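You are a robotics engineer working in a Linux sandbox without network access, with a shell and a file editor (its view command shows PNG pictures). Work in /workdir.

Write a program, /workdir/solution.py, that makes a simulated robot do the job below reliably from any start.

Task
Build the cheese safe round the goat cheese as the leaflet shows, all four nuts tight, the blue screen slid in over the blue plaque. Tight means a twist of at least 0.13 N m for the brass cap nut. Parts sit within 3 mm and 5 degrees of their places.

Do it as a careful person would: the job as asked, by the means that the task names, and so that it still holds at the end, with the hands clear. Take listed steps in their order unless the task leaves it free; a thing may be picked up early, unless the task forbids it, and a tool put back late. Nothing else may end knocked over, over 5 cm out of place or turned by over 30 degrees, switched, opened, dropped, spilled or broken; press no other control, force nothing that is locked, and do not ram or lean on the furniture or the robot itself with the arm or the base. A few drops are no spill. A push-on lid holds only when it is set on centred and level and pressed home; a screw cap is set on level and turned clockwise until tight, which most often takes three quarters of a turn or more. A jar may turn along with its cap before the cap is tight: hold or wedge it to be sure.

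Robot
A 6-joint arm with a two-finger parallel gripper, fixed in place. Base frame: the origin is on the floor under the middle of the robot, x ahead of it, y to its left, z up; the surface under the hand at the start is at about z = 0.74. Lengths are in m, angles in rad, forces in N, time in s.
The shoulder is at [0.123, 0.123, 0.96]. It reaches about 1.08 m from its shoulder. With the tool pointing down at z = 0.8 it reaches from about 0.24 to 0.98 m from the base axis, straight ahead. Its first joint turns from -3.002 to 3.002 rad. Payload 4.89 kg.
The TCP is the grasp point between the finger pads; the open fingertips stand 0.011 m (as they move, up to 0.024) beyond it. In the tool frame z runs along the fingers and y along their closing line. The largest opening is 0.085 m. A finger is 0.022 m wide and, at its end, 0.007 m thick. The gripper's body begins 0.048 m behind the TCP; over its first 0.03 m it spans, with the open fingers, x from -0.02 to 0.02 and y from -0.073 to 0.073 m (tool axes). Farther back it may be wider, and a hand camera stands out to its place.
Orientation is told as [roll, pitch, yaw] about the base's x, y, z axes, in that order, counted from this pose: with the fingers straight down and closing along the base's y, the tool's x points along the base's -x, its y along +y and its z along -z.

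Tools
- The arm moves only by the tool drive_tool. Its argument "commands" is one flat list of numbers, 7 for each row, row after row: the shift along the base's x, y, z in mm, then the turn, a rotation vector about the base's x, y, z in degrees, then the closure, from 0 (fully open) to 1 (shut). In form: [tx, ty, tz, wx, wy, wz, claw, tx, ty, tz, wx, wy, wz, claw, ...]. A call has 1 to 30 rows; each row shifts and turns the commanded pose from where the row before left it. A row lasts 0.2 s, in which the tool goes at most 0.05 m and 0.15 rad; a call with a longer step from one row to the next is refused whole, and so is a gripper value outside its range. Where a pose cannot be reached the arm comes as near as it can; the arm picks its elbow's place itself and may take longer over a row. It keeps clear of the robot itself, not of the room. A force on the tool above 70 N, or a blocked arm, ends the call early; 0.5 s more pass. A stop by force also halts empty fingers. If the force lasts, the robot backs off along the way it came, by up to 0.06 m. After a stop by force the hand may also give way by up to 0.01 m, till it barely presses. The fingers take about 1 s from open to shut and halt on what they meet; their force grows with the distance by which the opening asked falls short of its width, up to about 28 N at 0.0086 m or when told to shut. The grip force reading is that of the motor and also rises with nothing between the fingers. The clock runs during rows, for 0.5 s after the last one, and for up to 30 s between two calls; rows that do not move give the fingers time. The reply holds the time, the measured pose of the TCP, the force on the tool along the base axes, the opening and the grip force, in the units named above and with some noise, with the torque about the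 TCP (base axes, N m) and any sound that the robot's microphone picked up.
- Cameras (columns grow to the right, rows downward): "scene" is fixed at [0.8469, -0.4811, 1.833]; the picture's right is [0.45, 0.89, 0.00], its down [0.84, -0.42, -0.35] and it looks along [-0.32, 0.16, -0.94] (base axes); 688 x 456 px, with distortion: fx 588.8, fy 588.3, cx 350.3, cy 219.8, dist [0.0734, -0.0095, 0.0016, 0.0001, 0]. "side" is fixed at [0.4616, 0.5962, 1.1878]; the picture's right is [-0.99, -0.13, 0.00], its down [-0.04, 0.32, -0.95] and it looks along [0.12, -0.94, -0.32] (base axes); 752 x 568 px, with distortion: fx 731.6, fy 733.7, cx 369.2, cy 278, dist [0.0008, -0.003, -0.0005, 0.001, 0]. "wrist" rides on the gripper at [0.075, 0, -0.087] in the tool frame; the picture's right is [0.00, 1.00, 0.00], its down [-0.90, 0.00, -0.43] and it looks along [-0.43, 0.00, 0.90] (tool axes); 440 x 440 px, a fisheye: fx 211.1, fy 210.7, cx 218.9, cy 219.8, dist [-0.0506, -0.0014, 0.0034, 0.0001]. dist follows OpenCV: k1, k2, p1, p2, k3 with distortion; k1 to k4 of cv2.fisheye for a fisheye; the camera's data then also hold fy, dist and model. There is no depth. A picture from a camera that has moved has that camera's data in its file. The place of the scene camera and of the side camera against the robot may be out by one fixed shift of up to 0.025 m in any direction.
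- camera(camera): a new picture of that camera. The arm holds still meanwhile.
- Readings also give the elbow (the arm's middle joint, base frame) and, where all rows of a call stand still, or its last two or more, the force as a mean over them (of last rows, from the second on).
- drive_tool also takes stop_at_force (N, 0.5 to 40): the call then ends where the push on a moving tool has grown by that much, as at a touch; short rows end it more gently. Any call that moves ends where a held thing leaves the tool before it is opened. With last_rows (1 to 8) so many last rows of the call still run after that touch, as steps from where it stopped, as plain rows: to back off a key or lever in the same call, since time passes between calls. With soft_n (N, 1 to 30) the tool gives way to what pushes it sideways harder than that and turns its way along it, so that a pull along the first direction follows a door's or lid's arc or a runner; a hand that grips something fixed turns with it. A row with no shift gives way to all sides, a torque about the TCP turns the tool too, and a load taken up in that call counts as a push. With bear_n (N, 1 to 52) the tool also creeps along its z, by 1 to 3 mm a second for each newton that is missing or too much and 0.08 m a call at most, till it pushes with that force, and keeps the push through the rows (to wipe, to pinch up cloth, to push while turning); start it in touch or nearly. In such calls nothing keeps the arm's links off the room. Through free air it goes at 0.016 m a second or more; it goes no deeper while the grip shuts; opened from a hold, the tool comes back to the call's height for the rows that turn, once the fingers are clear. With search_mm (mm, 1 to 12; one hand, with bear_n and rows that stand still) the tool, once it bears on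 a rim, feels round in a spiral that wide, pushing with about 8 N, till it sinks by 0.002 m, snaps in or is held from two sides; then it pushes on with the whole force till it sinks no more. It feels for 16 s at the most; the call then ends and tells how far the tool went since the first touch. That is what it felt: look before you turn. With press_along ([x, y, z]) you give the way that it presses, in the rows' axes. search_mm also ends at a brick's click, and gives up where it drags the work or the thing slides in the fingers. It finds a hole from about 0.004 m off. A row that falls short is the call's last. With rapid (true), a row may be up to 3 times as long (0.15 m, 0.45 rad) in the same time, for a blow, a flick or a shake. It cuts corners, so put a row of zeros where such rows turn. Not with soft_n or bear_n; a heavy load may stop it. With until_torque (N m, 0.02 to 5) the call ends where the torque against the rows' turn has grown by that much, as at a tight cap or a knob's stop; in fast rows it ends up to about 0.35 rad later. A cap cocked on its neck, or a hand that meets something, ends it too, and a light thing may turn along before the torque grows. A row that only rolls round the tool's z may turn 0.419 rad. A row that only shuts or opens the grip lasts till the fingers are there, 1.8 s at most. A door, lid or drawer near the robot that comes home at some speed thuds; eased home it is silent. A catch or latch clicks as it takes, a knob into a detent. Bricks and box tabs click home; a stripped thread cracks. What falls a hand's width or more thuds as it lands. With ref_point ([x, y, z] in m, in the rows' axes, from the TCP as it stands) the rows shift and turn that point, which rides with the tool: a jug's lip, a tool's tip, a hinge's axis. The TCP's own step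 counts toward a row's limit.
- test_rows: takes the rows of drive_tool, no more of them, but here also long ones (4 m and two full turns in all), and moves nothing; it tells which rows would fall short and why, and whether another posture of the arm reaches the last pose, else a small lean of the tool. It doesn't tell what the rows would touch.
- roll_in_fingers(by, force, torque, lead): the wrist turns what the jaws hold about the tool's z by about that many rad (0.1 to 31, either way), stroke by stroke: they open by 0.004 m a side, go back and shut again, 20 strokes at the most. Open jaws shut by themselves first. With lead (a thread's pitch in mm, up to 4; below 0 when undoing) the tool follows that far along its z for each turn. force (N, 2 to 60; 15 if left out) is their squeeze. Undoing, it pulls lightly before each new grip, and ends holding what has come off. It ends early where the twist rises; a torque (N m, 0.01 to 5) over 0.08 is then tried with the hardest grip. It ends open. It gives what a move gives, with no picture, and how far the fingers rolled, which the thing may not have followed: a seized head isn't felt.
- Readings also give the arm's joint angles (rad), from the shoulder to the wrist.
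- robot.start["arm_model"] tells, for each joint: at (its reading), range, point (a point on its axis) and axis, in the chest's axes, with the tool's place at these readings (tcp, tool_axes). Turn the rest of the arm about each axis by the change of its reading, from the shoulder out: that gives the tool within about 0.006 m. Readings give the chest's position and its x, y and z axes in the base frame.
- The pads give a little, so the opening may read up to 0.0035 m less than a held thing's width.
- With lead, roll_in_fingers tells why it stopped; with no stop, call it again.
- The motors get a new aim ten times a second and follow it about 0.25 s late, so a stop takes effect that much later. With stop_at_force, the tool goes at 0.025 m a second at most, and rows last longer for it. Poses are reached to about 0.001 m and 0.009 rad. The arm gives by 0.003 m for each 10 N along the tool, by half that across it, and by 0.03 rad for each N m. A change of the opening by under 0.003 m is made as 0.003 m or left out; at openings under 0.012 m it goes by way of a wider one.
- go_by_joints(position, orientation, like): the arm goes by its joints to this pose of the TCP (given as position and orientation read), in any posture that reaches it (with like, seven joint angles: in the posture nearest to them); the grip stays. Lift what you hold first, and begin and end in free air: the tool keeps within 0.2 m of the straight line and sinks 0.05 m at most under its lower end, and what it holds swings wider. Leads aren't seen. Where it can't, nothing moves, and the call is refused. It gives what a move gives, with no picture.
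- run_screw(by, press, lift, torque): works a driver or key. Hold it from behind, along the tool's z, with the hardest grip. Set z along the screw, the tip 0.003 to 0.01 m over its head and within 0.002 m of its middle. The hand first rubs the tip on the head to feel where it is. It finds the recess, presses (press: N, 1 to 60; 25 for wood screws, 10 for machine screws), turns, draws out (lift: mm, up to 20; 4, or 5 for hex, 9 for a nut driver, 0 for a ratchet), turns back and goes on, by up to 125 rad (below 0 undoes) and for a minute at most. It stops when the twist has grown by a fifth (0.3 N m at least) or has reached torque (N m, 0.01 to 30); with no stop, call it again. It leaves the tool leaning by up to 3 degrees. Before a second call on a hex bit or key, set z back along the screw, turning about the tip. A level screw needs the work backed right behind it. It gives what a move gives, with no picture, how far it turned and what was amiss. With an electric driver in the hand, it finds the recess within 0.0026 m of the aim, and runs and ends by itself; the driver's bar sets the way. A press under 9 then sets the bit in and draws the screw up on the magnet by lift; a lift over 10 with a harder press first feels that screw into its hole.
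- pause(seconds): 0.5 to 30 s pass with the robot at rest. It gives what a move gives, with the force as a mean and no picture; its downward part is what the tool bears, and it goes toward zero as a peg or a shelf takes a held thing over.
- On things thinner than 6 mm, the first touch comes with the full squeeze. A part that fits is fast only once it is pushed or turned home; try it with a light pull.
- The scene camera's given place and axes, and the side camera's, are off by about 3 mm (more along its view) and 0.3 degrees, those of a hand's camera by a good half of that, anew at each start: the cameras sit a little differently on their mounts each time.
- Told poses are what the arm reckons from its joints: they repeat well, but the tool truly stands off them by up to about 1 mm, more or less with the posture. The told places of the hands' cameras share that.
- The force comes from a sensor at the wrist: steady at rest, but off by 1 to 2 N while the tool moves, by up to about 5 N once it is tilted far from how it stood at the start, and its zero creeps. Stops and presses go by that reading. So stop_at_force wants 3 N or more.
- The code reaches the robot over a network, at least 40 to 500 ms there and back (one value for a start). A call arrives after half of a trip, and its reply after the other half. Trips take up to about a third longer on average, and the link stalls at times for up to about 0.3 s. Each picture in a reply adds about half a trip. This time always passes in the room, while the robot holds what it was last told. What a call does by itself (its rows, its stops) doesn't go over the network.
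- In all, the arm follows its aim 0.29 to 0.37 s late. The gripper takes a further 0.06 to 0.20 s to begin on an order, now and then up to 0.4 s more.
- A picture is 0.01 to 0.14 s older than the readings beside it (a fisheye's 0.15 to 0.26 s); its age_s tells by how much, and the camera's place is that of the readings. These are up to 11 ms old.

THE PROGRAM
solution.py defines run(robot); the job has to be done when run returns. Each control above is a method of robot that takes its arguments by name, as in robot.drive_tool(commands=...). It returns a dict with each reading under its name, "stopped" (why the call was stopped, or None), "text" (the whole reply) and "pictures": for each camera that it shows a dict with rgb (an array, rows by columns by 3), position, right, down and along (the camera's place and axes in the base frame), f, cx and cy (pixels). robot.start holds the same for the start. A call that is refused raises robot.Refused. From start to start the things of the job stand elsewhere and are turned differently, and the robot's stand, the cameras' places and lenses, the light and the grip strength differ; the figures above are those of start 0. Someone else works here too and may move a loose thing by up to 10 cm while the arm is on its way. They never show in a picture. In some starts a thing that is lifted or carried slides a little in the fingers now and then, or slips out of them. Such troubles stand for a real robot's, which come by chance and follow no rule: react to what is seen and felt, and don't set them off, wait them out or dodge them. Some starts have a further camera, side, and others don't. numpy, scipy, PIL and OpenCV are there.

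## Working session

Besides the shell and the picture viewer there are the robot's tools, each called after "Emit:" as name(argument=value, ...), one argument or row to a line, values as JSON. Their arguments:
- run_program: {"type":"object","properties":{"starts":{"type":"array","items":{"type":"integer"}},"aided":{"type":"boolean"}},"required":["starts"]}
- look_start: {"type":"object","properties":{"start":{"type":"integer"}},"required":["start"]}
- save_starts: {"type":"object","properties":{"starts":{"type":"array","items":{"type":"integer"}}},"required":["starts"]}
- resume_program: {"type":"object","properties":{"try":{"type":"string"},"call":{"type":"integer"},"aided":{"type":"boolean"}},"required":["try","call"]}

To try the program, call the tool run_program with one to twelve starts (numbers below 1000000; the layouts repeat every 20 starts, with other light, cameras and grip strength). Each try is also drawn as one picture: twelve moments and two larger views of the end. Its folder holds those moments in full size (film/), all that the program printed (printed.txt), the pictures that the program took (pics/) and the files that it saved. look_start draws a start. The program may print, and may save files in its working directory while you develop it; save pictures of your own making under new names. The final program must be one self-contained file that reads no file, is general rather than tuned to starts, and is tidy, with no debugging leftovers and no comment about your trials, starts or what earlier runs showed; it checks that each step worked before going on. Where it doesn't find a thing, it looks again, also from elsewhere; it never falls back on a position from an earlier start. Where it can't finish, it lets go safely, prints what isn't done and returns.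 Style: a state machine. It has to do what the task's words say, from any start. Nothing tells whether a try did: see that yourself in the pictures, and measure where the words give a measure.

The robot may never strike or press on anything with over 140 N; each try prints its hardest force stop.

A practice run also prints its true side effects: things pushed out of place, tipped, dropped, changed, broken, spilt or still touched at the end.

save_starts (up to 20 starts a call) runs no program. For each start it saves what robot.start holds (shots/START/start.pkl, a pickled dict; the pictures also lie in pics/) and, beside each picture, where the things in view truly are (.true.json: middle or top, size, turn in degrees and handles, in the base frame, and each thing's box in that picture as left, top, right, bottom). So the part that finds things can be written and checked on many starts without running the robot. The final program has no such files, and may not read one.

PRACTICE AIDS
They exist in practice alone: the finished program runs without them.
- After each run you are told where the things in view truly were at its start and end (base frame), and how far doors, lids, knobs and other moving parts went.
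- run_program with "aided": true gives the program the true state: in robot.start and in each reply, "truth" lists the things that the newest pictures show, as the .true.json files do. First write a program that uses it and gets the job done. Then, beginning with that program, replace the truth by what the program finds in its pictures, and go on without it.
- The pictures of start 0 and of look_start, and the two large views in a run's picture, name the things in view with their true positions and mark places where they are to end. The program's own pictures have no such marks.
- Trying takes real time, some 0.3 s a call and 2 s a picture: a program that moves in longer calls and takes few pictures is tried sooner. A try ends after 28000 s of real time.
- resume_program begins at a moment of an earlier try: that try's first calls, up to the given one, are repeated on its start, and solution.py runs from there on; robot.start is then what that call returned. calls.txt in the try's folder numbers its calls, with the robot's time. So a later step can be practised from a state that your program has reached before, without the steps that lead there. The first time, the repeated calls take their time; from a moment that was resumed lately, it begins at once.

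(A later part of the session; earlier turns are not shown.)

```bash
cd /workdir; cat src/50_arm.py; cat src/60_kinds.py
```

```text
# ---------------------------------------------------------------- the arm

SHOULDER = np.array([0.06, 0.0, 0.96])
AXIS = SHOULDER[:2]
ARM_LENGTH, WRIST_OFFSET, WRIST_LINK, TOOL_LENGTH, LINK_RADIUS = 0.817, 0.1335, 0.1, 0.242, 0.055
TWIST_LIMIT = 2.9


def swing_at(place):
    """The first joint's angle with the wrist over this place."""
    offset = place[:2] - AXIS
    return bearing(offset) - np.arcsin(WRIST_OFFSET / max(np.linalg.norm(offset), 0.2))


def wrist_of(tool):
    return tool[:3, 3] - TOOL_LENGTH * tool[:3, 2]


def twist_of(tool):
    """The last joint's angle."""
    side = heading(swing_at(wrist_of(tool)) + QUARTER)
    return np.arctan2(side @ tool[:3, 0], side @ tool[:3, 1])


def lean_of(tool):
    """The turn, in its own axes, by which a tool leans from pointing down."""
    return turn_of(inverse(tool_down(tool[:3, 3], yaw_of(tool))) @ tool)


def wrist_joints(tool):
    """The places of the wrist's joints, from the tool to the forearm."""
    wrist = wrist_of(tool)
    side = heading(swing_at(wrist) + QUARTER)
    knuckle = wrist - WRIST_LINK * unit(np.cross(tool[:3, 2], side))
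    return wrist, knuckle, knuckle - WRIST_OFFSET * side


def stretch_of(tool):
    """The share of its length to which the arm is stretched."""
    return np.linalg.norm(wrist_joints(tool)[2] - SHOULDER) / ARM_LENGTH


def fold_of(tool):
    """The angle by which the wrist's first link is folded back from the forearm."""
    wrist, knuckle, joint = wrist_joints(tool)
    chord, link = (np.arctan2(-line[2], line @ heading(swing_at(wrist))) for line in (joint - SHOULDER, wrist - knuckle))
    return chord + np.arccos(min(stretch_of(tool), 1)) - link


def links_of(tool):
    """Points along the middle of the wrist and the forearm."""
    wrist, knuckle, joint = wrist_joints(tool)
    bend = ARM_LENGTH / 2 * np.sqrt(max(1 - stretch_of(tool) ** 2, 0))
    elbow = (SHOULDER + joint) / 2 + bend * unit(np.cross(joint - SHOULDER, knuckle - joint))
    return np.vstack([np.linspace(wrist, knuckle, 3), np.linspace(knuckle, joint, 4), np.linspace(joint, elbow, 10)])


def room_for(tool, opening, things, enough):
    """How near the hand and the arm come to any of these (shape, pose) pairs, as far as it is under enough."""
    return min(distances(links_of(tool), things).min() - LINK_RADIUS,
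               *(gap((shape, tool), things, enough) for shape in (gripper_shape(opening), WRIST)))


def attainable(tool):
    is_wrist_bent = -0.75 < tool[:3, 2] @ heading(swing_at(wrist_of(tool)) + QUARTER) < 0.92
    return is_wrist_bent and abs(twist_of(tool)) < TWIST_LIMIT and 0.2 < stretch_of(tool) < 0.985 and fold_of(tool) < 172 * DEG


def is_tipped(tool):
    return tilt_of(tool) < 130 * DEG


def righted(tool):
    """The pose, if it is tipped far, turned to point down a little ahead of where it was."""
    if not is_tipped(tool):
        return tool
    upright = pose(turn=unit(np.cross(UP, tool[:3, 2])) * (np.pi - tilt_of(tool))) @ tool
    upright[:3, 3] = tool[:3, 3] + tool[:3, 2] * (0.1, 0.1, 0)
    return upright


def drawn_back(tool):
    return tool @ pose((0, 0, -0.045))


def within_reach(tool):
    """The pose, leaning outward as far as the arm needs to get there."""
    axis = heading(bearing(tool[:2, 3] - AXIS) - QUARTER)
    leaning = tool.copy()
    for angle in np.arange(0, 45, 0.5) * DEG:
        leaning[:3, :3] = pose(turn=axis * angle)[:3, :3] @ tool[:3, :3]
        if stretch_of(leaning) < 0.985:
            break
    return leaning


def between(start, goal, share):
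    """A pose on the straight way between two poses."""
    change = inverse(start) @ goal
    return start @ pose(share * change[:3, 3], share * turn_of(change))


def swung(start, goal, share):
    """A pose on an arc round the arm's axis that keeps the last joint within its range."""
    def terms(tool):
        offset = tool[:2, 3] - AXIS
        twist = twist_of(tool)
        slip = wrap(swing_at(tool[:3, 3]) - yaw_of(tool) - twist)
        return np.array([np.linalg.norm(offset), bearing(offset), tool[2, 3], twist + slip, *lean_of(tool)])

    radius, angle, z, twist, *lean = terms(start) * (1 - share) + terms(goal) * share
    place = np.array([*AXIS, z]) + radius * heading(angle)
    return tool_down(place, swing_at(place) - twist) @ pose(turn=lean)


def way(path, start, goal, step, eased=True):
    """Poses along a path, at most a step apart, that start and end gently."""
    coarse = [path(start, goal, share) for share in np.linspace(0, 1, 9)]
    changes = [inverse(a) @ b for a, b in zip(coarse, coarse[1:])]
    length = 8 * max(max(np.linalg.norm(change[:3, 3]) / step, np.linalg.norm(turn_of(change)) / 0.135) for change in changes)
    count = int(length) + 1
    speeds = np.array([0.3, 0.7] + [1.0] * (count - 1) + [0.7, 0.3] if eased and count > 1 else [1.0] * count)
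    return [path(start, goal, share) for share in np.cumsum(speeds) / speeds.sum()]


class Setback(Exception):
    """A step did not go as planned."""


class OutOfReach(Setback):
    """The arm came only part of the way."""


class Arm:
    """Moves the tool through poses and keeps the newest readings."""

    def __init__(self, robot):
        self.robot, self.reading = robot, robot.start
        self.aim, self.closure = self.told, 0.0

    @property
    def told(self):
        turn = Rotation.from_euler('xyz', self.reading['orientation']).as_rotvec()
        return pose(self.reading['position'], turn) @ DOWN

    @property
    def opening(self):
        return self.reading['gripper_width']

    @property
    def is_squeezing(self):
        return self.reading['gripper_force'] > 2

    def rows(self, poses):
        """The commands with a row for each pose."""
        rows = [[*((b - a)[:3, 3] / MM), *(turn_of(b @ inverse(a)) / DEG), self.closure] for a, b in zip([self.aim] + poses, poses)]
        return np.round(rows, 4).ravel().tolist()

    def can_follow(self, poses):
        """Whether the robot finds these poses in reach and clear of itself."""
        sparse_poses = poses[::-(len(poses) // 30 + 1)][::-1]
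        return 'fall short' not in self.robot.test_rows(commands=self.rows(sparse_poses))['text']

    def send(self, poses, **options):
        """One call of the drive. Returns why it was stopped, if it was."""
        self.reading = self.robot.drive_tool(commands=self.rows(poses), **options)
        return self.reading['stopped']

    def drive(self, poses, **options):
        """Goes through these poses. Tells whether it got there without the touch that the options ask for."""
        for first in range(0, len(poses), 30):
            start, batch = self.aim, poses[first:first + 30]
            stopped = self.send(batch, **options)
            if stopped and "row's line" in stopped:
                line = (batch[-1] - start)[:3, 3]
                self.aim = between(start, batch[-1], (self.told - start)[:3, 3] @ line / max(line @ line, 1e-12))
                return False
            if stopped or 'out of reach' in self.reading['text']:
                self.aim = self.told
                raise Setback(stopped) if stopped else OutOfReach('a pose is out of reach')
            self.aim = batch[-1]
        self.resync()
        return True

    def resync(self):
        """Rows are relative, so the commanded pose is only known through where the tool comes to rest."""
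        change = inverse(self.aim) @ self.told
        far = np.linalg.norm(change[:3, 3]) > 1.5 * MM or np.linalg.norm(turn_of(change)) > 0.01
        self.aim = between(self.aim, self.told, 1.0 if far else 0.3)

    def follow(self, poses):
        self.drive(poses + poses[-1:])

    def move(self, goal, step=0.04):
        self.follow(way(between, self.aim, goal, step))

    def rise(self, by, step=0.015):
        self.move(within_reach(shifted(self.aim, UP * by)), step)

    def creep(self, goal, force=4, step=2 * MM):
        """Goes slowly and stops at a touch. Tells whether the goal was reached without one."""
        return self.drive(way(between, self.aim, goal, step, eased=False), stop_at_force=force)

    def settle(self, goal, tip):
        """Corrects the pose in small steps, so that a point given in the tool's frame comes to lie as at the goal."""
        for attempt in range(4):
            told = self.told
            turn, miss = turn_of(goal @ inverse(told)), carry(goal, tip) - carry(told, tip)
            if attempt < 2 and np.abs(turn).max() > 0.0055:
                self.move(goal @ inverse(told) @ self.aim, 5 * MM)
            elif np.abs(miss[:2]).max() > 0.55 * MM or abs(miss[2]) > 1.5 * MM:
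                self.move(shifted(self.aim, miss), 5 * MM)
            else:
                break

    def feel_in(self, width):
        """Bears down and feels round in a spiral, this many mm wide, for a way in."""
        self.send([self.aim], bear_n=7, search_mm=width, press_along=[0, 0, -1])
        self.aim = self.told

    def bear_along(self, poses):
        """Goes through these poses while bearing down lightly."""
        self.drive([self.aim] * 3 + poses + poses[-1:], bear_n=6)

    def roll(self, **options):
        """Turns what lies between the fingers. Returns how far, and whether the twist asked for was reached."""
        self.reading = self.robot.roll_in_fingers(**options)
        self.aim = self.told
        return abs(self.reading['fingers rolled']), 'rose to the torque' in (self.reading['stopped'] or '')

    def route(self, goal, height):
        """Poses that rise to a height, swing over the goal and sink to it."""
        above_start, above_goal = (shifted(where, UP * max(height - where[2, 3], 0)) for where in (self.aim, goal))
        stations, poses = (self.aim, above_start, righted(above_start), righted(above_goal), above_goal, goal), []
        for path, start, end in zip((between, between, swung, between, between), stations, stations[1:]):
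            if not np.allclose(start, end, atol=1e-4):
                poses += way(lambda *ends: within_reach(path(*ends)), start, end, 0.044)
        return poses or [goal]

    def set_opening(self, opening):
        self.closure = float(np.interp(opening / MM, (0, 8.4, 17.1, 25.2, 42.3, 64.4, 85), (1, 0.9, 0.8, 0.7, 0.5, 0.25, 0)))

    def grip(self, opening):
        self.set_opening(opening)
        self.drive([self.aim] * 3)


class HandCamera:
    """Takes pictures and places them in the frame of the arm's own readings."""

    def __init__(self, arm):
        self.arm, self.mount, self.white, self.errors = arm, MOUNT, None, []

    def shoot(self):
        picture = self.arm.robot.camera(camera='wrist')['pictures']['wrist']
        tool, told = camera_of(picture) @ inverse(MOUNT), self.arm.told
        self.errors.append([*(tool - told)[:3, 3], *turn_of(tool @ inverse(told))])
        return picture, self.arm.opening

    def develop(self, picture, opening):
        error = np.mean(self.errors, axis=0)
        given = camera_of(picture) @ inverse(MOUNT)
        tool = pose(turn=-error[3:]) @ given
        tool[:3, 3] = given[:3, 3] - error[:3]
        view = View(picture, tool, opening, self.mount, self.white)
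        self.white = view.white
        return view

    def look(self):
        return self.develop(*self.shoot())


# ---------------------------------------------------------------- the kinds of parts

LEANS = (0, -12, 12, -24, 24)
ROUND = tuple(turns(15))


def is_raised(where):
    return where[2, 3] > TABLE + 0.008


def is_overturned(where):
    return tilt_of(where) > 140 * DEG


def is_centred(hold):
    return abs(hold[0, 3]) < 0.02


class Part:
    """A kind of part: how it is found, held and put in. Lengths are in mm."""

    symmetry = (0.0,)   # turns that leave it looking the same
    squeeze = 0         # the opening asked while it is held
    offsets = (0,)      # places along its x at which it may be gripped
    sides = (0.0,)      # turns of the hand about it
    carrying_offsets, carrying_sides = (0,), (0.0, np.pi)  # the same two as it lies
    scoop = None        # the (x, z) of the fingertips in the slanting hold by which it is stood up after a fall
    perch = None        # the height at which it may come to lie on the safe
    nudges = ()         # the spots beside its seat that are tried when it does not enter
    leeway = 4          # how far it may slide in the fingers before it is gripped anew
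    seated = 2.2        # the height over its seat at which it counts as put in
    proud = 4.5         # the same, as it shows in a picture from above
    is_watched = False  # whether the hand camera can tell how it lies in the fingers

    def hold(self, x, z, side, lean, overlap=0):
        """The tool's pose in the part's frame, with the fingertips reaching this far past a point."""
        reach = fingertip(self.width * MM) - overlap * MM
        return tool_down((x * MM, 0, z * MM), side) @ pose(turn=(0, lean * DEG, 0)) @ pose((0, 0, -reach))

    def slanting_hold(self):
        return self.hold(*self.scoop, 0, -45)

    def holds(self, where):
        """The ways to take it as it stands or lies: a cost, the hold and its poses that look alike, cheapest first."""
        if is_upright(where):
            alike = [where @ level(0, 0, 0, turn) for turn in self.symmetry]
            options = [(abs(lean) / 6 + abs(x) / 3, self.hold(x, self.tips + self.bite / 2 + abs(lean) / 8, side, lean, self.bite / 2))
                       for lean, x, side in itertools.product(LEANS, self.offsets, self.sides)]
        else:
            alike, options = self.either_end(where), [(0, self.slanting_hold())] + self.carrying_holds(QUARTER, 10)
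            if is_overturned(where):
                options += self.carrying_holds(tilt_of(where), 30)
        return [(cost, hold, alike) for cost, hold in sorted(options, key=lambda option: option[0])]

    def carrying_holds(self, tilt, cost):
        """Holds, with their costs, by which a fallen part is carried off and laid down at this tilt."""
        return [(cost + abs(lean) / 6 + abs(x) / self.width * 5 + 4 * abs(np.sin(side)) + 4 * abs(np.sin(2 * side)),
                 inverse(lying(self.shape, tilt)) @ level(0, 0, 0, side) @ self.hold(x, self.width / 2 + 1 + abs(lean) / 12, 0, lean, 6))
                for lean, x, side in itertools.product((0, -15, 15, -30, 30, -45, 45), self.carrying_offsets, self.carrying_sides)]

    def either_end(self, where):
        """The poses that a lying part cannot be told from."""
        return [where, where @ pose((0, 0, 2 * self.shape.middle[2]), (np.pi, 0, 0))]

    def middle(self, where):
        return carry(where, self.shape.middle)

    def find(self, views, centre, half, floor):
        """The rough poses of such parts on a level top."""
        return []

    def find_fallen(self, views, centre, half, floor):
        """The rough poses of such parts that have fallen over, where find does not see them."""
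        return []

    def refine(self, view, where):
        """Its exact pose from a close view, or None if it is not there."""
        where, share = fit(view, self.shape, where, resting(where, 0.1), (4, 3, 2))
        return where if share > 0.55 else None

    def miss(self, view, where):
        """Its true pose from the one assumed, as seen once the fingers have closed on it."""
        return np.eye(4)

    def is_home(self, off):
        """Whether a part seen at this pose from its seat is in its place."""
        return off[2, 3] < self.proud * MM


class Post(Part):
    name, shape = 'post', POST
    seen_held = Shape(POST_BODY, 'any', POST.marks)
    width, wide, tips, bite = 30, 48, 91, 33
    sides, carrying_offsets = tuple(turns(90)), (0, -16, 16, -32, 32, -48, 48)
    scoop, perch = (3, 95), 18
    nudges = (*ring(1.9, 4), *ring(3.2, 8))
    entry, proud, leeway, is_watched = 140, 3.2, 10, True
    seats = [level(i * PITCH * MM, j * PITCH * MM, 14 * MM, k * QUARTER) for k, (i, j) in enumerate(CORNERS)]
    find, find_fallen = staticmethod(find_posts), staticmethod(find_lying_posts)

    def refine(self, view, where):
        if not is_upright(where):
            where, share = fit(view, LOG, where @ inverse(ON_LOG))
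            where = where @ ON_LOG
        elif is_raised(where):
            where, share = fit(view, self.seen_held, where, (MM, MM, 2 * MM, 1e-6, 1e-6, 0.03), (3, 2))
        else:
            where, share = fit_post(view, where)
        return where if share > 0.6 else None


class Cheese(Part):
    name, shape = 'cheese', CHEESE
    seen_held = CHEESE_ON_STRAW
    width, wide, tips, bite = 53, 80, 6, 22
    symmetry, squeeze, perch = ROUND, 49.5, 18
    entry, seated = 0, 26
    seats = [level(0, 0, 18 * MM)]
    find = staticmethod(find_cheese)

    def refine(self, view, where):
        for spot in find_cheese([view], where[:3, 3], 0.02, where[2, 3]):
            spot = level(*spot[:3, 3], yaw_of(where))
            return fit(view, CHEESE_ON_STRAW if is_raised(spot) else CHEESE, spot, resting(spot, 0), (6, 4, 3, 2))[0]
        return None

    def is_home(self, off):
        return np.linalg.norm(off[:2, 3]) < 2 * MM


class FlyScreen(Part):
    name, shape, rail, face = 'fly screen', FLY_SCREEN, 'pine', 'wood'
    seen_held = Shape([PANE], 'any', rectangle(0, 0, 68.5, 3, 119, 'any'))
    width, wide, tips, bite = 6, 19, 95, 24
    symmetry, offsets = (0.0, np.pi), (0, -44)
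    entry, seated = 120, 26
    nudges = ((0, 0), (1.4, 0), (-1.4, 0), (0, 1.2), (0, -1.2), (2.6, 0), (-2.6, 0))
    seats = [level(0, 0, 0, k * QUARTER) @ level(0, -PITCH * MM, 18 * MM) for k in (1, 2, 3)]
    spreads = (MM, 3 * MM, 0.5 * MM, 1e-6, 1e-6, 0.03)

    def either_end(self, where):
        return [where, where @ inverse(ON_FRAME) @ level(0, 0, 0, np.pi) @ ON_FRAME]

    def top_end(self, views, ends):
        """Of the two poses that a frame allows, the one to go by."""
        return min(ends, key=tilt_of)

    def find_fallen(self, views, centre, half, floor):
        found = [self.top_end(views, FlyScreen.either_end(self, where @ ON_FRAME)) for where in find_frames(views, self.face, centre, half, floor)]
        return [level(*where[:3, 3], yaw_of(where)) if is_upright(where) else where for where in found]

    def stands_at(self, views, where):
        """Whether the views show its top rail at about this pose."""
        rail = np.array([(x, 0, 118) for x in range(-45, 46, 10)]) * MM
        return surface([nearest_view(views, where)], self.rail, carry(where, rail)).mean() > 0

    def seek(self, view, where):
        """Slides a rough pose along the top rail until both ends match. One that slipped may have stayed on top of its slot."""
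        best = []
        for z, doubt in ((0, 0), (-27 if is_raised(where) else 27, 0.2)):
            rough, _ = fit(view, self.shape, shifted(where, UP * z * MM), self.spreads, (8, 5, 3, 2))
            ends = Edges(view, Shape(self.shape.solids, None, self.shape.marks[1:4:2]), rough, spacing=0.5, hidden_too=True)
            options = [rough @ level(x * MM, 0, 0) for x in range(-30, 31)]
            scores = ndimage.uniform_filter1d([ends.score(inverse(view.camera) @ option) for option in options], 3)
            best.append((scores.max() - doubt, options[scores.argmax()]))
        return max(best, key=lambda pair: pair[0])[1]

    def refine(self, view, where):
        if not is_upright(where):
            return where
        where, share = fit(view, self.shape, where, self.spreads, (3, 2))
        return where if share > 0.55 else None

    def miss(self, view, where):
        """Out of its slot it can shift lengthwise, which shows on its stile under the camera."""
        side = level(0, 0, 0, np.pi * (carry(inverse(where), view.eye)[0] < 0))
        if not (is_raised(where) and is_upright(where)) or carry(inverse(where @ side), view.eye)[0] > 0.1:
            return np.eye(4)
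        shifts = np.arange(-30, 30, 0.5)
        scores = [evidence(view, STILE, where @ side @ level(shift * MM, 0, 0)) - 0.006 * abs(shift) for shift in shifts]
        return level(side[0, 0] * shifts[np.argmax(ndimage.gaussian_filter1d(scores, 1))] * MM, 0, 0)


class Roof(Part):
    name, shape = 'roof', ROOF
    seen_held = Shape(ROOF.solids[:1], 'any', ROOF_SLOT + [edge for i, j in CORNERS for edge in circle(i * PITCH, j * PITCH, 3.5, 8, 'dark')])
    width, wide, tips, bite = 18, 45, 12, 22
    sides, perch = (0.0, np.pi), 154
    entry, seated, is_watched = 16, 3, True
    seats = [level(0, 0, 138 * MM)]
    find = staticmethod(find_roof)


class Nut(Part):
    name, shape = 'nut', NUT
    seen_held = NUT
    width, wide, tips, bite = 18, 36, 3.5, 14
    symmetry, offsets, perch = ROUND, (0, -6, 6), 146
    scoop, carrying_offsets, carrying_sides = (-1, 10), offsets, ROUND
    entry, seated = 8, 7
    seats = [level(i * PITCH * MM, j * PITCH * MM, 146 * MM) for i, j in CORNERS]
    find = staticmethod(find_nuts)

    def either_end(self, where):
        return [where]

    def refine(self, view, where):
        """Its outline and its hole also tell whether it stands, lies or rests on its dome, and which way it points."""
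        def doubt(option):
            is_hole_shown = unit(carry(inverse(option), view.eye))[2] < -0.45
            light = view.colours(carry(option, np.insert(np.vstack([ring(0.7, 4), ring(6, 8)]), 2, 0, axis=1) * MM)).mean(axis=1)
            is_hole_seen = light[:4].mean() < 0.55 * light[4:].min()
            return misfit(view, NUT, option) - 0.15 * is_upright(option) + is_hole_shown * (0.8 - 1.1 * is_hole_seen)

        spot = level(*self.middle(where)[:2], carry(where, NUT.points)[:, 2].min(), yaw_of(where))
        fits = [fit(view, NUT, spot, resting(spot, 0), (4, 3, 2))]
        for posture in (lying(NUT, tilt * DEG) for tilt in (90, 149, 172)):
            shape = Shape([Solid(carry(posture, NUT.points))], 'brass')
            turned_fits = [fit(view, shape, spot @ level(0, 0, 0, yaw), reaches=(4, 3, 2)) for yaw in turns(30)]
            fits += [(where @ posture, share) for where, share in turned_fits]
        where, share = min(fits, key=lambda pair: doubt(pair[0]))
        return where if share > 0.55 else None


class BlueScreen(FlyScreen):
    name, shape, rail, face = 'blue screen', BLUE_SCREEN, 'blue', 'blue'
    seen_held = Shape([PANE, TAB], 'blue', BLUE_SCREEN.marks)
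    tips, bite = 133, 25
    offsets = (0,)
    entry = 128
    seats = [level(0, -PITCH * MM, 18 * MM)]

    def either_end(self, where):
        return [where]

    def top_end(self, views, ends):
        tab = np.insert(spots((-12, 0, 12), (130, 140, 150)), 1, 0, axis=1) * MM
        return max(ends, key=lambda end: surface(views, 'blue', carry(end, tab)).mean())


POSTS, CHEESES, FLY_SCREENS, ROOFS, NUTS, BLUE_SCREENS = ORDER = Post(), Cheese(), FlyScreen(), Roof(), Nut(), BlueScreen()
RACKED = (FLY_SCREENS, FLY_SCREENS, FLY_SCREENS, BLUE_SCREENS)
```

```bash
cd /workdir; cat devjob.py; ls runs/061_start505; grep -n "blue" runs/061_start505/log.txt | head -60 | cut -c1-220
```

```text
def tp(x): return level(x['centre'][0],x['centre'][1],x['foot_top_z'][0],x['yaw']*DEG)
TRUE={'post':'grooved post','cheese':'dry goat cheese','fly screen':'fly screen','roof':'slotted roof board','nut':'brass cap nut','blue screen':'blue sliding screen'}
def six(m): return 'None' if m is None else '(%.1f %.1f %.1f | %.0f %.0f %.0f)'%(*(m[:3,3]*1000),*(turn_of(m)*1000))
_fit=fit; SH=[]
def fit(*a,**k):
    r=_fit(*a,**k); SH.append(round(float(r[1]),2)); return r
class DevJob(Job):
    def step(s,state):
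        R=s.arm.robot; R.tag=state.name+':'+(s.part.name if s.part else '')
        R.log('==',R.tag,'call',R.n,'t %.0f'%s.arm.reading['time'])
        s.dump(state); s.cur=state.name
        return super().step(state)
    def retry(s,state,reason):
        s.arm.robot.log('   RETRY',s.part and s.part.name,s.cur,'->',state.name,'#%d'%s.arm.robot.n,reason)
        if 'none is seen' in str(reason):
            s.misses=getattr(s,'misses',0)+1
            if s.misses%2==0:
                s.arm.robot.log('   SKIP',s.part.name); k=s.open_seats(s.part)[0]; s.fitted[s.part][k]=s.part.seats[k]; s.setbacks=0; return State.CHOOSE
        if s.held is not None and state is State.RECOVER and not s.holding():
            R=s.arm.robot; R.log('   DROP',s.part.name,'from',(s.arm.told@s.held)[:3,3]*1000-(0,0,740),'origin',s.where[:2,3]*1000,'base',s.base[:2,3]*1000,'t %.1f'%(s.arm.reading['time']-s.t0))
            R.camera(camera='scene'); R.log('   NOW',[(x['centre'],x['tilt']) for x in R.truth if x['name']==TRUE[s.part.name] and (x['tilt']>3 or np.linalg.norm(x['centre'][:2]-s.arm.told[:2,3])<0.06)])
        return super().retry(state,reason)
    def dump(s,state):
        d={k:v for k,v in s.__dict__.items() if k not in('arm','camera','part','loose','fitted')}
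        d['cam']={k:v for k,v in s.camera.__dict__.items() if k!='arm'}
        d['_']=(state.name,ORDER.index(s.part) if s.part else None,[s.loose[p] for p in ORDER],[s.fitted[p] for p in ORDER],s.arm.aim,s.arm.closure)
        s.arm.robot.states.setdefault(s.arm.robot.n,pickle.dumps(d))
    def restore(s,b):
        d=pickle.loads(b); state,part,loose,fitted,s.arm.aim,s.arm.closure=d.pop('_'); s.camera.__dict__.update(d.pop('cam')); s.__dict__.update(d)
        s.part=None if part is None else ORDER[part]; s.loose=dict(zip(ORDER,loose)); s.fitted=dict(zip(ORDER,fitted)); return State[state]
    def look(s):
        v=super().look(); R=s.arm.robot
        R.shots[-1].update(tool=v.tool,mount=s.camera.mount,white=s.camera.white,gripped=s.gripped,base=s.base,held=s.held,where=s.where,seat=s.seat,aim=s.arm.aim,part=s.part and s.part.name,floor=s.floor,fitted=[dict(s.fitted[p]) for p in ORDER],loose=[list(s.loose[p]) for p in ORDER],rack=s.rack,leaflet=s.leaflet)
        if s.held is not None:
            c=carry(v.tool@s.held,s.part.shape.middle); x=s.true_part(c)
            if x is not None and isinstance(s.part,FlyScreen):
                e=v.tool[:3,:3].T@(x['centre']-c)*1000
                if np.abs(e).max()>2.5: R.log('   SCREEN OFF #%d'%R.n,e,x['tilt'])
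        return v
    def true_part(s,near):
        c=[x for x in s.arm.robot.truth if x['name']==TRUE[s.part.name]]
        return min(c,key=lambda x:np.linalg.norm(np.subtract(x['centre'],near))) if c else None
    def check_hold(s,v):
        R=s.arm.robot; g=s.held; r=super().check_hold(v)
        c=carry(v.tool@s.held,s.part.shape.middle); x=s.true_part(c); s.te=None if x is None else (v.tool[:3,:3].T@(x['centre']-c)*1000,x['tilt'])
        ch=s.held@inverse(g); sl=np.linalg.norm(ch[:3,3])>0.002 or np.linalg.norm(turn_of(ch))>0.015
        if sl or (x is not None and np.abs(s.te[0]).max()>2.5 and not isinstance(s.part,FlyScreen)): R.log('   SLID' if sl else '   MISS',s.part.name,s.cur,'#%d'%R.n,six(ch),r,'true-est',s.te)
        return r
    def done(s,seat):
        if s.part.name==STOP: s.arm.robot.log('   NOTE done',s.part.name); super().done(seat); return State.END if not s.open_seats(s.part) else State.CHOOSE
        return super().done(seat)
    def track_safe(s,v):
        b0=s.base; r=super().track_safe(v); R=s.arm.robot
        x=[x for x in R.truth if x['name']=='cheese safe base']
        R.log('   track #%d'%R.n,SH[-1],(inverse(b0)@s.base)[:3,3]*1000,'true-est',(np.array(x[0]['centre'][:2])-s.base[:2,3])*1000 if x else None)
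        return r
    def lower(s):
        r=super().lower(); s.arm.robot.log('   lower',s.part.name,'%.1f'%s.height()); return r
    def seen_at(s,v):
        part,seat=s.part,s.seat; SH.clear(); r=super().seen_at(v); x=s.true_part(carry(s.base@seat,part.shape.middle))
        s.arm.robot.log('   seen',part.name,'#%d'%s.arm.robot.n,SH,six(r),'true',x and (carry(inverse(s.base@seat),x['centre'])-part.shape.middle)*1000); return r
    def lift(s):
        s.t0=s.arm.reading['time']; return super().lift()
    def survey(s):
        r=super().survey(); s.arm.robot.log('   stock',[len(s.loose[p]) for p in ORDER],s.leaflet is not None); return r
    def plan(s,ways):
        r=super().plan(ways)
        if r and (s.seat is None or abs(lean_of(s.hold)[1])>0.3): s.arm.robot.log('   plan',s.part.name,'hold x %.0f lean %.0f'%(s.hold[0,3]*1000,np.degrees(lean_of(s.hold)[1])),s.slot)
        return r
    def way_to_edge(s):
        fr=super().way_to_edge(); x=s.true_part(s.part.middle(s.where)); f=lambda f:(np.r_[(inverse(s.table)@f)[:2,3]*1000,np.degrees(yaw_of(inverse(s.table)@f))]).round()
        s.arm.robot.log('   NOTE drag',len(fr),f(fr[0]),f(fr[-1]),'tilt %.0f'%np.degrees(tilt_of(s.where)),'true-est',x and ((x['centre']-s.part.middle(s.where))*1000,x['tilt'])); return fr
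    def grasp(s):
        x=s.true_part(s.part.middle(s.where))
        if x is not None and (not is_upright(s.where) or x['tilt']>3): s.arm.robot.log('   NOTE lying true-est',(x['centre']-s.part.middle(s.where))*1000,x['tilt'],x['yaw'],'%.0f'%np.degrees(yaw_of(s.where)))
        return super().grasp()
    def travel(s,goal):
        key=s.part and (s.part.name,len(s.fitted[s.part]))
        if s.cur=='ALIGN' and key in INJECT and key not in s.__dict__.setdefault('injected',[]):
            s.injected.append(key); poses=s.arm.route(goal,s.cruising_height()); f=INJECT[key]
            if f is None: f=np.random.default_rng(int(s.base[0,3]*1e5)+len(s.injected)).uniform(0.1,0.75)
            s.arm.follow(poses[:max(1,int(f*len(poses)))]); s.arm.grip((s.part.width+8)*MM); s.arm.robot.pause(seconds=1); raise Setback('injected drop')
        super().travel(goal)
INJECT={}; STOP=None; PATIENCE=70
def run(robot):
    R=Rec(robot); R.states={}
    job=DevJob(R); state=State.FIND_BASE
    if RESUME:
        R.n=RESUME[1]; state=job.restore(pickle.load(open('/workdir/runs/%s/states.pkl'%RESUME[0],'rb'))[R.n])
    try:
        while state is not State.END: state=job.step(state)
    finally:
        R.save(); pickle.dump(R.states,open('states.pkl','wb'))
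calls.txt
film
film.png
log.txt
pics
printed.txt
shots.pkl
solution.py
states.pkl
551:== LOCATE:blue screen call 437 t 1622
553:== APPROACH:blue screen call 439 t 1627
556:== GRASP:blue screen call 442 t 1633
558:== LIFT:blue screen call 444 t 1635
560:== ALIGN:blue screen call 446 t 1638
569:== SLIDE_IN:blue screen call 452 t 1651
572:   lower blue screen 31.2
578:   lower blue screen 29.2
584:   lower blue screen 130.8
593:   lower blue screen 68.9
600:   lower blue screen 130.2
609:   lower blue screen 33.3
616:   lower blue screen 131.2
624:   lower blue screen 121.7
625:   RETRY blue screen SLIDE_IN -> PARK #492 it does not go in
626:== PARK:blue screen call 492 t 1746
630:== SQUARE_UP:blue screen call 495 t 1753
632:   RETRY blue screen SQUARE_UP -> RECOVER #496 stopped in row 11: the held thing left the tool; the commanded pose is now the measured one
633:== RECOVER:blue screen call 496 t 1756
638:== CHOOSE:blue screen call 500 t 1763
639:== LOCATE:blue screen call 500 t 1763
641:   RETRY blue screen LOCATE -> SURVEY #502 it is not where it was
642:== SURVEY:blue screen call 502 t 1768
655:== CHOOSE:blue screen call 524 t 1812
656:   RETRY blue screen CHOOSE -> SURVEY #524 none is seen
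657:== SURVEY:blue screen call 524 t 1812
671:== CHOOSE:blue screen call 547 t 1862
672:   RETRY blue screen CHOOSE -> SURVEY #547 none is seen
673:   SKIP blue screen
674:== CHOOSE:blue screen call 547 t 1862
```

```bash
cd /workdir; sed -n 500,645p runs/061_start505/log.txt | cut -c1-200
```

```text
  #398 drive 26 z 964.8 F [-0.6, -0.1, -1.0] w 18.0 28.4 
   track #399 0.92 [-0.3  0.1  0. ] true-est [ 0.3  -0.06]
  #400 drive 2 z 964.8 F [-0.5, -0.1, -0.9] w 18.0 28.9 
  #401 drive 13 3.5 z 926.9 F [-0.4, 0.1, -0.4] w 18.0 28.7 
   track #402 0.79 [-0.12 -0.23  0.  ] true-est [ 0.05 -0.12]
== INSERT:nut call 402 t 1249
  #403 drive 2 3.5 z 921.9 F [-0.5, -0.1, -0.4] w 18.0 29.1 
  #404 drive 13 3.5 z 919.3 F [-0.3, -0.9, -2.4] w 18.0 29.1 stopped in row 4: touch
   lower nut 5.4
== RELEASE:nut call 404 t 1252
  #405 drive 3 z 919.3 F [-0.65, -0.08, -0.36] w 28.5 0.1 
== FASTEN:nut call 405 t 1254
  #406 drive 2 z 920.5 F [-0.7, 0.1, 0.3] w 28.5 0.0 
  #407 roll_  24 15 0.2 0.8 z 918.6 F [-0.41, 0.12, -0.28] w 28.5 0.0 fingers rolled: 17.104 | strokes: 6
  #408 roll_  24 15 0.2 0.8 z 916.8 F [-0.34, 0.23, -0.11] w 28.5 0.0 fingers rolled: 15.708 | strokes: 6
  #409 roll_  24 15 0.2 0.8 z 916.2 F [-0.27, -0.06, -0.01] w 28.5 0.1 fingers rolled: 5.777 | strokes: 4 | stopped: the twist at the wrist rose to the torque asked for
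  #410 drive 3 z 916.2 F [-0.24, -0.09, 0.02] w 28.5 0.1 
  #411 drive 7 z 956.4 F [0.1, 0.1, -0.2] w 28.5 0.1 
  #412 drive 8 z 1000.6 F [-0.6, -0.1, -0.3] w 28.5 0.0 
   track #413 0.98 [0.83 0.5  0.  ] true-est [ 0.97 -0.42]
== CHOOSE:nut call 413 t 1425
== LOCATE:nut call 413 t 1425
  #414 drive 20 z 965.5 F [0.0, 0.5, -0.2] w 28.5 0.1 
== APPROACH:nut call 415 t 1430
  #416 drive 14 z 802.3 F [-0.4, 0.0, 0.1] w 36.3 0.0 
  #418 drive 7 6 z 768.7 F [-0.2, -0.1, 0.4] w 36.3 0.2 
== GRASP:nut call 418 t 1441
  #419 drive 3 z 768.7 F [0.01, -0.12, 0.39] w 18.9 29.0 
== LIFT:nut call 420 t 1443
  #421 drive 7 z 804.0 F [-0.1, -0.1, -0.5] w 18.9 28.7 
== ALIGN:nut call 422 t 1446
  #423 drive 27 z 964.8 F [-0.3, -0.4, -0.5] w 18.9 29.1 
   track #424 0.85 [ 0.38 -0.66  0.  ] true-est [ 0.71 -1.13]
  #425 drive 2 z 964.6 F [-0.5, -0.4, -0.1] w 18.9 28.9 
  #426 drive 13 3.5 z 927.4 F [-0.1, -0.2, -0.4] w 18.9 29.3 
   track #427 0.8 [ 0.02 -0.04  0.  ] true-est [ 0.69 -1.18]
== INSERT:nut call 427 t 1458
  #428 drive 2 3.5 z 922.1 F [-0.5, 0.2, -0.3] w 18.9 28.5 
  #429 drive 13 3.5 z 920.2 F [-0.8, 0.3, 0.5] w 18.3 28.6 stopped in row 4: touch
   lower nut 5.8
== RELEASE:nut call 429 t 1462
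  #430 drive 3 z 920.2 F [-0.34, 0.33, 0.13] w 28.5 0.1 
== FASTEN:nut call 430 t 1464
  #431 roll_  24 15 0.2 0.8 z 918.3 F [-0.08, -0.13, 0.03] w 28.5 0.1 fingers rolled: 19.897 | strokes: 7
  #432 roll_  24 15 0.2 0.8 z 918.0 F [-0.22, 0.14, -0.33] w 28.5 0.1 fingers rolled: 15.708 | strokes: 6
  #433 roll_  24 15 0.2 0.8 z 918.0 F [-0.27, -0.02, -0.62] w 28.5 0.0 fingers rolled: 2.583 | strokes: 3 | stopped: the twist at the wrist rose to the torque asked for
  #434 drive 3 z 918.0 F [-0.23, 0.01, -0.6] w 28.5 0.0 
  #435 drive 7 z 958.1 F [0.0, 0.2, -0.6] w 28.5 0.0 
  #436 drive 9 z 1000.9 F [-0.5, 0.4, -0.5] w 28.5 0.1 
   track #437 0.93 [0.48 0.42 0.  ] true-est [ 0.32 -0.27]
== CHOOSE:nut call 437 t 1622
== LOCATE:blue screen call 437 t 1622
  #438 drive 17 z 966.4 F [-0.2, -0.5, -0.4] w 28.5 0.1 
== APPROACH:blue screen call 439 t 1627
  #440 drive 3 z 948.0 F [-0.3, 0.1, 0.2] w 19.2 0.0 
  #442 drive 10 6 z 903.2 F [-0.4, 0.1, -0.2] w 19.2 0.1 
== GRASP:blue screen call 442 t 1633
  #443 drive 3 z 903.5 F [0.07, 0.01, 0.05] w 5.9 28.0 
== LIFT:blue screen call 444 t 1635
  #445 drive 7 z 937.9 F [-0.2, 0.1, -0.5] w 5.9 27.1 
== ALIGN:blue screen call 446 t 1638
  #447 drive 19 z 1107.9 F [-0.1, 0.2, -0.6] w 5.9 27.4 
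   SCREEN OFF #448 [-0.16 -0.26  3.7 ] 1
   track #448 1.0 [0.27 0.23 0.  ] true-est [ 0.67 -0.32]
  #449 drive 2 z 1107.9 F [-0.2, 0.3, -0.5] w 5.9 27.0 
  #450 drive 20 3.5 z 1049.7 F [-0.3, 0.0, -0.2] w 5.9 28.0 
   SCREEN OFF #451 [-0.09 -0.    4.27] 0
   track #451 1.0 [ 0.42 -0.07  0.  ] true-est [ 0.89 -0.68]
  #452 drive 2 z 1049.8 F [-0.2, 0.5, -0.3] w 5.9 28.0 
== SLIDE_IN:blue screen call 452 t 1651
  #453 drive 23 3.5 z 1027.2 F [0.5, -0.5, -0.2] w 5.9 27.4 
  #454 drive 30 3.5 z 947.8 F [0.4, -0.5, -0.1] w 5.9 27.4 stopped in row 30: touch
   lower blue screen 31.2
  #455 drive 11 z 1048.6 F [-0.1, 0.1, -0.8] w 5.9 27.0 
   SCREEN OFF #456 [-0.47  0.54  4.14] 1
   track #456 0.99 [-0.12  0.02  0.  ] true-est [ 0.83 -0.58]
  #457 drive 21 3.5 z 1027.8 F [-0.4, 0.4, -0.5] w 5.9 27.4 
  #458 drive 30 3.5 z 945.9 F [0.1, -0.5, -0.9] w 5.9 27.4 stopped in row 30: touch
   lower blue screen 29.2
  #459 drive 11 z 1049.5 F [-0.1, 0.3, -0.8] w 5.9 27.6 
   SCREEN OFF #460 [-0.56  0.23  3.97] 1
   track #460 1.0 [-0.02 -0.17  0.  ] true-est [ 0.68 -0.67]
  #461 drive 2 z 1049.4 F [-0.5, 0.0, -0.6] w 5.9 27.4 
  #462 drive 22 3.5 z 1047.4 F [-0.2, 0.6, -0.7] w 5.9 27.6 stopped in row 5: touch
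   lower blue screen 130.8
  #463 drive 2 z 1050.3 F [-1.2, 1.2, -0.6] w 5.9 27.6 
   SCREEN OFF #464 [-1.05 -0.12  3.89] 1
   track #464 1.0 [ 0.01 -0.02  0.  ] true-est [ 0.68 -0.7 ]
  #465 drive 2 z 1051.0 F [0.1, 0.0, -0.5] w 5.9 28.0 
  #466 drive 2 z 1050.8 F [0.1, 0.3, -0.3] w 5.9 27.4 
  #467 drive 2 z 1049.7 F [-0.1, 0.2, -0.3] w 5.9 27.7 
  #468 drive 23 3.5 z 1026.6 F [-0.3, -0.3, -0.3] w 5.9 27.7 
  #469 drive 30 3.5 z 985.5 F [0.8, -0.7, -0.4] w 5.9 27.7 stopped in row 16: touch
   lower blue screen 68.9
  #470 drive 9 z 1049.0 F [-0.4, 0.3, -1.1] w 5.9 27.1 
   SCREEN OFF #471 [-1.14 -0.58  4.6 ] 1
   track #471 1.0 [-0.09  0.    0.  ] true-est [ 0.62 -0.63]
  #472 drive 2 z 1049.8 F [-1.1, 0.7, -1.2] w 5.9 27.6 
  #473 drive 2 z 1049.5 F [-1.9, 1.3, 0.0] w 5.9 27.8 
  #474 drive 22 3.5 z 1046.9 F [-1.5, 0.7, 0.1] w 5.9 27.3 stopped in row 6: touch
   lower blue screen 130.2
  #475 drive 2 z 1049.6 F [-1.0, 0.4, -0.9] w 5.9 27.5 
   SCREEN OFF #476 [-1.37 -0.2   4.19] 1
   track #476 1.0 [-0.02  0.08  0.  ] true-est [ 0.67 -0.56]
  #477 drive 2 z 1050.4 F [-0.9, 0.9, -0.7] w 5.9 27.6 
  #478 drive 2 z 1050.2 F [-0.6, 0.6, -1.1] w 5.9 27.1 
  #479 drive 2 z 1049.2 F [-0.4, -0.1, -0.8] w 5.9 27.1 
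  #480 drive 22 3.5 z 1027.7 F [0.1, 0.1, -0.2] w 5.9 27.7 
  #481 drive 30 3.5 z 950.0 F [-0.1, 0.0, -1.2] w 5.9 27.6 stopped in row 29: touch
   lower blue screen 33.3
  #482 drive 11 z 1050.4 F [-0.5, -0.5, -1.0] w 5.9 28.0 
   SCREEN OFF #483 [0.   0.11 3.81] 1
   track #483 1.0 [ 0.16 -0.12  0.  ] true-est [ 0.68 -0.75]
  #484 drive 2 z 1050.5 F [-1.5, 0.9, -0.9] w 5.9 27.3 
  #485 drive 2 z 1050.3 F [-1.3, 1.3, -0.8] w 5.9 27.4 
  #486 drive 23 3.5 z 1047.9 F [-0.3, 0.5, -0.4] w 5.9 28.1 stopped in row 5: touch
   lower blue screen 131.2
  #487 drive 2 z 1051.1 F [-1.0, 0.6, -1.2] w 5.9 27.3 
   SCREEN OFF #488 [-0.13 -0.65  4.24] 0
   track #488 1.0 [-0.2  -0.11  0.  ] true-est [ 0.46 -0.68]
  #489 drive 6 z 1051.3 F [-0.1, -0.1, -0.9] w 5.9 27.4 
  #490 drive 2 z 1051.5 F [1.4, -2.2, -0.5] w 5.9 27.8 
  #491 drive 2 z 1050.7 F [1.4, -2.3, -0.2] w 5.9 27.9 
  #492 drive 24 3.5 z 1038.4 F [-0.3, 0.0, -0.8] w 5.9 27.1 stopped in row 15: touch
   lower blue screen 121.7
   RETRY blue screen SLIDE_IN -> PARK #492 it does not go in
== PARK:blue screen call 492 t 1746
  #493 drive 10 z 979.1 F [-3.0, -1.7, 6.1] w 27.6 28.6 
  #494 drive 29 4 z 980.2 F [-3.9, -2.1, 3.2] w 25.7 29.1 stopped in row 3: touch
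  #495 drive 3 z 982.1 F [-4.15, -2.02, 3.55] w 23.9 29.0 
== SQUARE_UP:blue screen call 495 t 1753
  #496 drive 11 z 926.5 F [-0.3, 0.1, -0.5] w 8.7 0.1 stopped in row 11: the held thing left the tool; the commanded pose is now the measured one
   RETRY blue screen SQUARE_UP -> RECOVER #496 stopped in row 11: the held thing left the tool; the commanded pose is now the measured one
== RECOVER:blue screen call 496 t 1756
  #497 drive 3 z 926.5 F [-0.29, -0.06, -0.19] w 18.0 0.1 
  #498 drive 7 z 966.1 F [-0.5, -0.4, -0.7] w 18.0 0.0 
  #499 drive 14 z 1060.9 F [-0.1, 0.1, -0.7] w 18.0 0.1 
   track #500 0.16 [0. 0. 0.] true-est [ 79.46 -25.68]
== CHOOSE:blue screen call 500 t 1763
== LOCATE:blue screen call 500 t 1763
  #501 drive 14 z 966.3 F [-0.2, -0.5, -0.5] w 18.0 0.1 
   RETRY blue screen LOCATE -> SURVEY #502 it is not where it was
== SURVEY:blue screen call 502 t 1768
  #503 drive 8 z 1121.4 F [-0.2, -0.4, -0.8] w 18.0 0.0 
  #505 drive 14 z 1121.4 F [0.0, -0.5, -0.7] w 18.0 0.0 
  #507 drive 14 z 1121.4 F [0.5, -0.3, -0.5] w 18.0 0.0 
```

View /workdir/runs/061_start505/film.png

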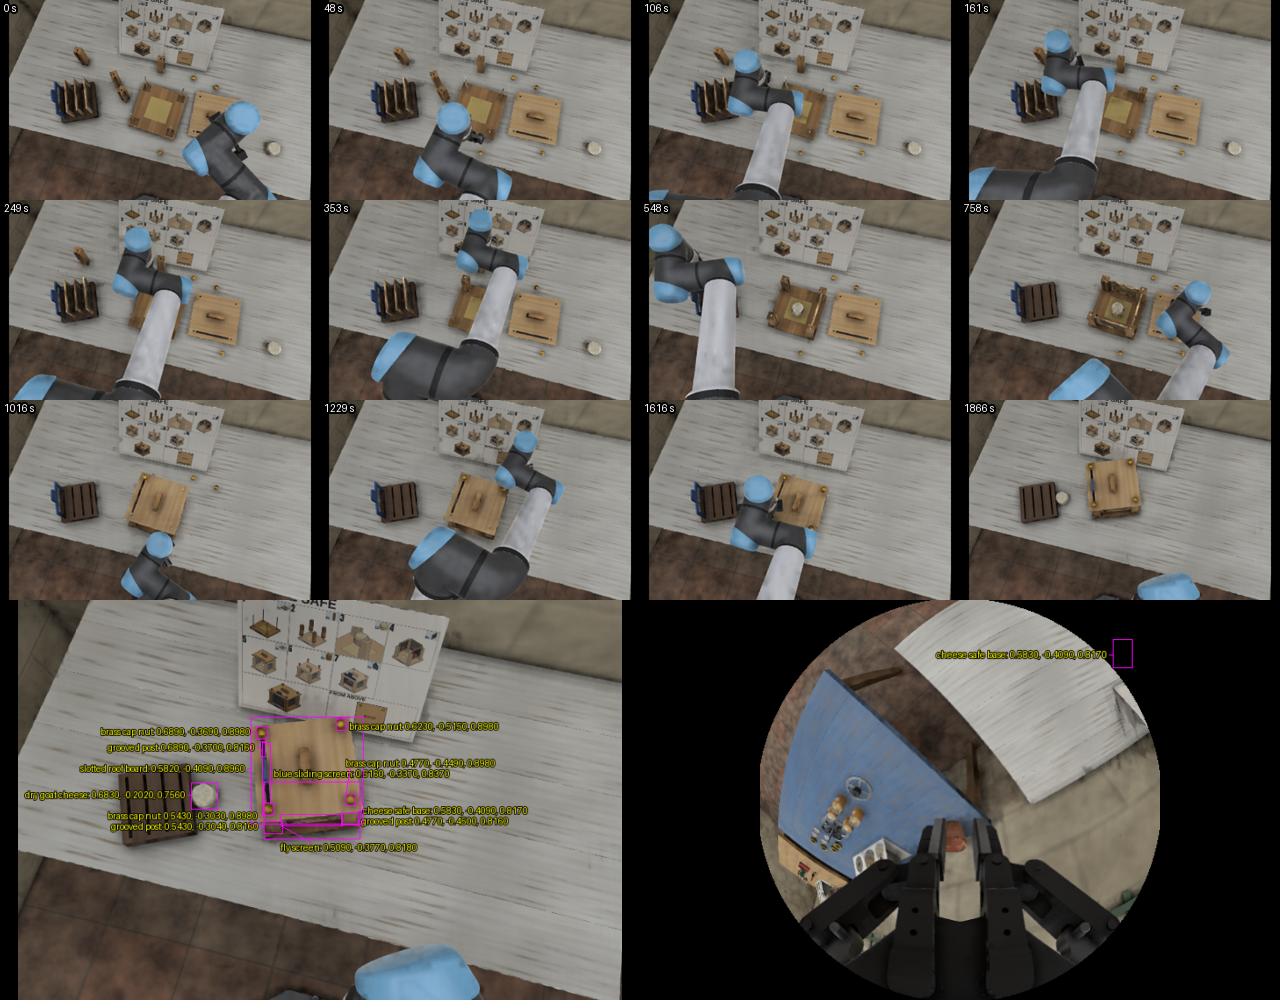

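```bash
cd /workdir; grep -h "lower .*screen" runs/05[0-9]_*/log.txt runs/06*/log.txt | awk '{h=$NF; b=(h<3)?"<3":(h<26)?"3-26":(h<100)?"26-100":">100"; c[$2" "b]++} END{for(k in c) print k, c[k]}' | sort; grep "lower .*screen" runs/0[3-6]*/log.txt | awk '$NF>8 && $NF<112' | head -40; grep -n "track" runs/061_start508/log.txt | cut -c1-100 | awk '{print}' | head -80
```

```text
blue 26-100 4
blue 3-26 3
blue <3 20
blue >100 4
fly 26-100 3
fly 3-26 9
fly <3 63
fly >100 1
runs/032_start1047/log.txt:   lower blue screen 8.3
runs/032_start106/log.txt:   lower blue screen 9.9
runs/032_start16/log.txt:   lower blue screen 66.6
runs/044_start306/log.txt:   lower blue screen 51.5
runs/044_start309/log.txt:   lower blue screen 63.2
runs/060_start519/log.txt:   lower blue screen 15.3
runs/061_start505/log.txt:   lower fly screen 30.9
runs/061_start505/log.txt:   lower fly screen 26.5
runs/061_start505/log.txt:   lower fly screen 63.2
runs/061_start505/log.txt:   lower blue screen 31.2
runs/061_start505/log.txt:   lower blue screen 29.2
runs/061_start505/log.txt:   lower blue screen 68.9
runs/061_start505/log.txt:   lower blue screen 33.3
runs/061_start508/log.txt:   lower fly screen 11.9
runs/061_start511/log.txt:   lower blue screen 11.3
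runs/061_start618/log.txt:   lower blue screen 8.2
29:   track #31 0.97 [-0.16 -0.34 -0.  ] true-est [ 0.37 -0.47]
32:   track #34 0.99 [0.16 0.17 0.  ] true-est [ 0.22 -0.29]
40:   track #38 0.99 [-0.03  0.14  0.  ] true-est [ 0.08 -0.3 ]
48:   track #45 0.98 [-0.59  0.17  0.  ] true-est [-0.16 -0.87]
60:   track #54 0.97 [ 0.89 -0.53  0.  ] true-est [ 0.47 -0.05]
74:   track #65 0.99 [0.08 0.17 0.  ] true-est [0.31 0.05]
77:   track #68 0.99 [0.21 0.15 0.  ] true-est [0.19 0.28]
86:   track #73 0.97 [-0.25 -0.8   0.  ] true-est [ 0.95 -0.07]
101:   track #85 0.97 [ 0.5  -1.07  0.  ] true-est [0.08 0.29]
115:   track #96 0.98 [ 0.71 -0.12  0.  ] true-est [0.29 0.98]
118:   track #99 1.0 [-0.06  0.06  0.  ] true-est [0.22 0.92]
131:   track #108 0.97 [0.04 0.38 0.  ] true-est [-0.14  0.01]
145:   track #119 0.98 [ 0.15 -0.49  0.  ] true-est [0.36 0.09]
148:   track #122 0.98 [-0.45 -0.06  0.  ] true-est [ 0.36 -0.36]
158:   track #128 0.99 [0.11 0.19 0.  ] true-est [ 0.18 -0.23]
168:   track #137 0.98 [-0.22  0.01  0.  ] true-est [ 0.14 -0.46]
180:   track #145 0.99 [ 0.94 -0.73  0.  ] true-est [-0.01  0.38]
201:   track #160 0.97 [0.22 0.34 0.  ] true-est [-0.31  0.64]
215:   track #171 0.95 [-0.33 -0.19  0.  ] true-est [-0.17  0.29]
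221:   track #176 0.91 [-0.29 -0.14  0.  ] true-est [-0.07 -0.02]
230:   track #181 0.95 [0.44 0.08 0.  ] true-est [-0.09  0.44]
244:   track #192 0.96 [ 0.07 -0.21  0.  ] true-est [0.12 0.48]
247:   track #195 0.92 [0.05 0.46 0.  ] true-est [-0.33  0.6 ]
262:   track #206 0.86 [-0.31 -0.46  0.  ] true-est [0.09 0.22]
276:   track #217 0.86 [0.38 0.03 0.  ] true-est [0.12 0.61]
279:   track #220 0.95 [0.05 0.16 0.  ] true-est [-0.04  0.67]
291:   track #228 0.87 [-0.33  0.02  0.  ] true-est [-0.1   0.35]
326:   track #257 0.9 [-0.16 -0.29  0.  ] true-est [0.17 0.16]
330:   track #260 0.91 [ 0.08 -0.    0.  ] true-est [0.18 0.24]
344:   track #270 0.74 [0.15 0.27 0.  ] true-est [-0.06  0.42]
359:   track #281 0.0 [0. 0. 0.] true-est [-0.06  0.42]
362:   track #284 0.0 [0. 0. 0.] true-est [-0.06  0.42]
395:   track #308 0.99 [-0.36  0.1   0.  ] true-est [-0.21  0.08]
451:   track #353 0.93 [-0.29 -0.24  0.  ] true-est [-0.02 -0.24]
454:   track #356 1.0 [-0.16  0.1   0.  ] true-est [-0.14 -0.38]
470:   track #368 0.99 [ 0.92 -2.31  0.  ] true-est [1.28 0.22]
483:   track #379 0.86 [-0.29  0.05  0.  ] true-est [ 1.19 -0.07]
486:   track #382 0.98 [-0.15  0.45  0.  ] true-est [ 0.73 -0.16]
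503:   track #395 1.0 [-0.22 -1.22  0.  ] true-est [ 1.9  -0.54]
516:   track #406 0.99 [ 0.35 -0.75  0.  ] true-est [ 2.69 -0.29]
519:   track #409 0.9 [ 0.23 -0.1   0.  ] true-est [ 2.82 -0.08]
533:   track #419 0.92 [-0.65 -0.81  0.  ] true-est [1.54 0.17]
546:   track #430 0.94 [0.4  0.18 0.  ] true-est [1.41 0.59]
549:   track #433 0.94 [-0.34  0.12  0.  ] true-est [1.24 0.27]
567:   track #447 0.9 [-0.27 -2.09  0.  ] true-est [2.28 0.73]
580:   track #458 0.96 [-0.48  0.05  0.  ] true-est [2.17 0.26]
583:   track #461 1.0 [0.2  0.03 0.  ] true-est [2.17 0.46]
595:   track #469 0.96 [-0.31 -0.53  0.  ] true-est [1.65 0.08]
```

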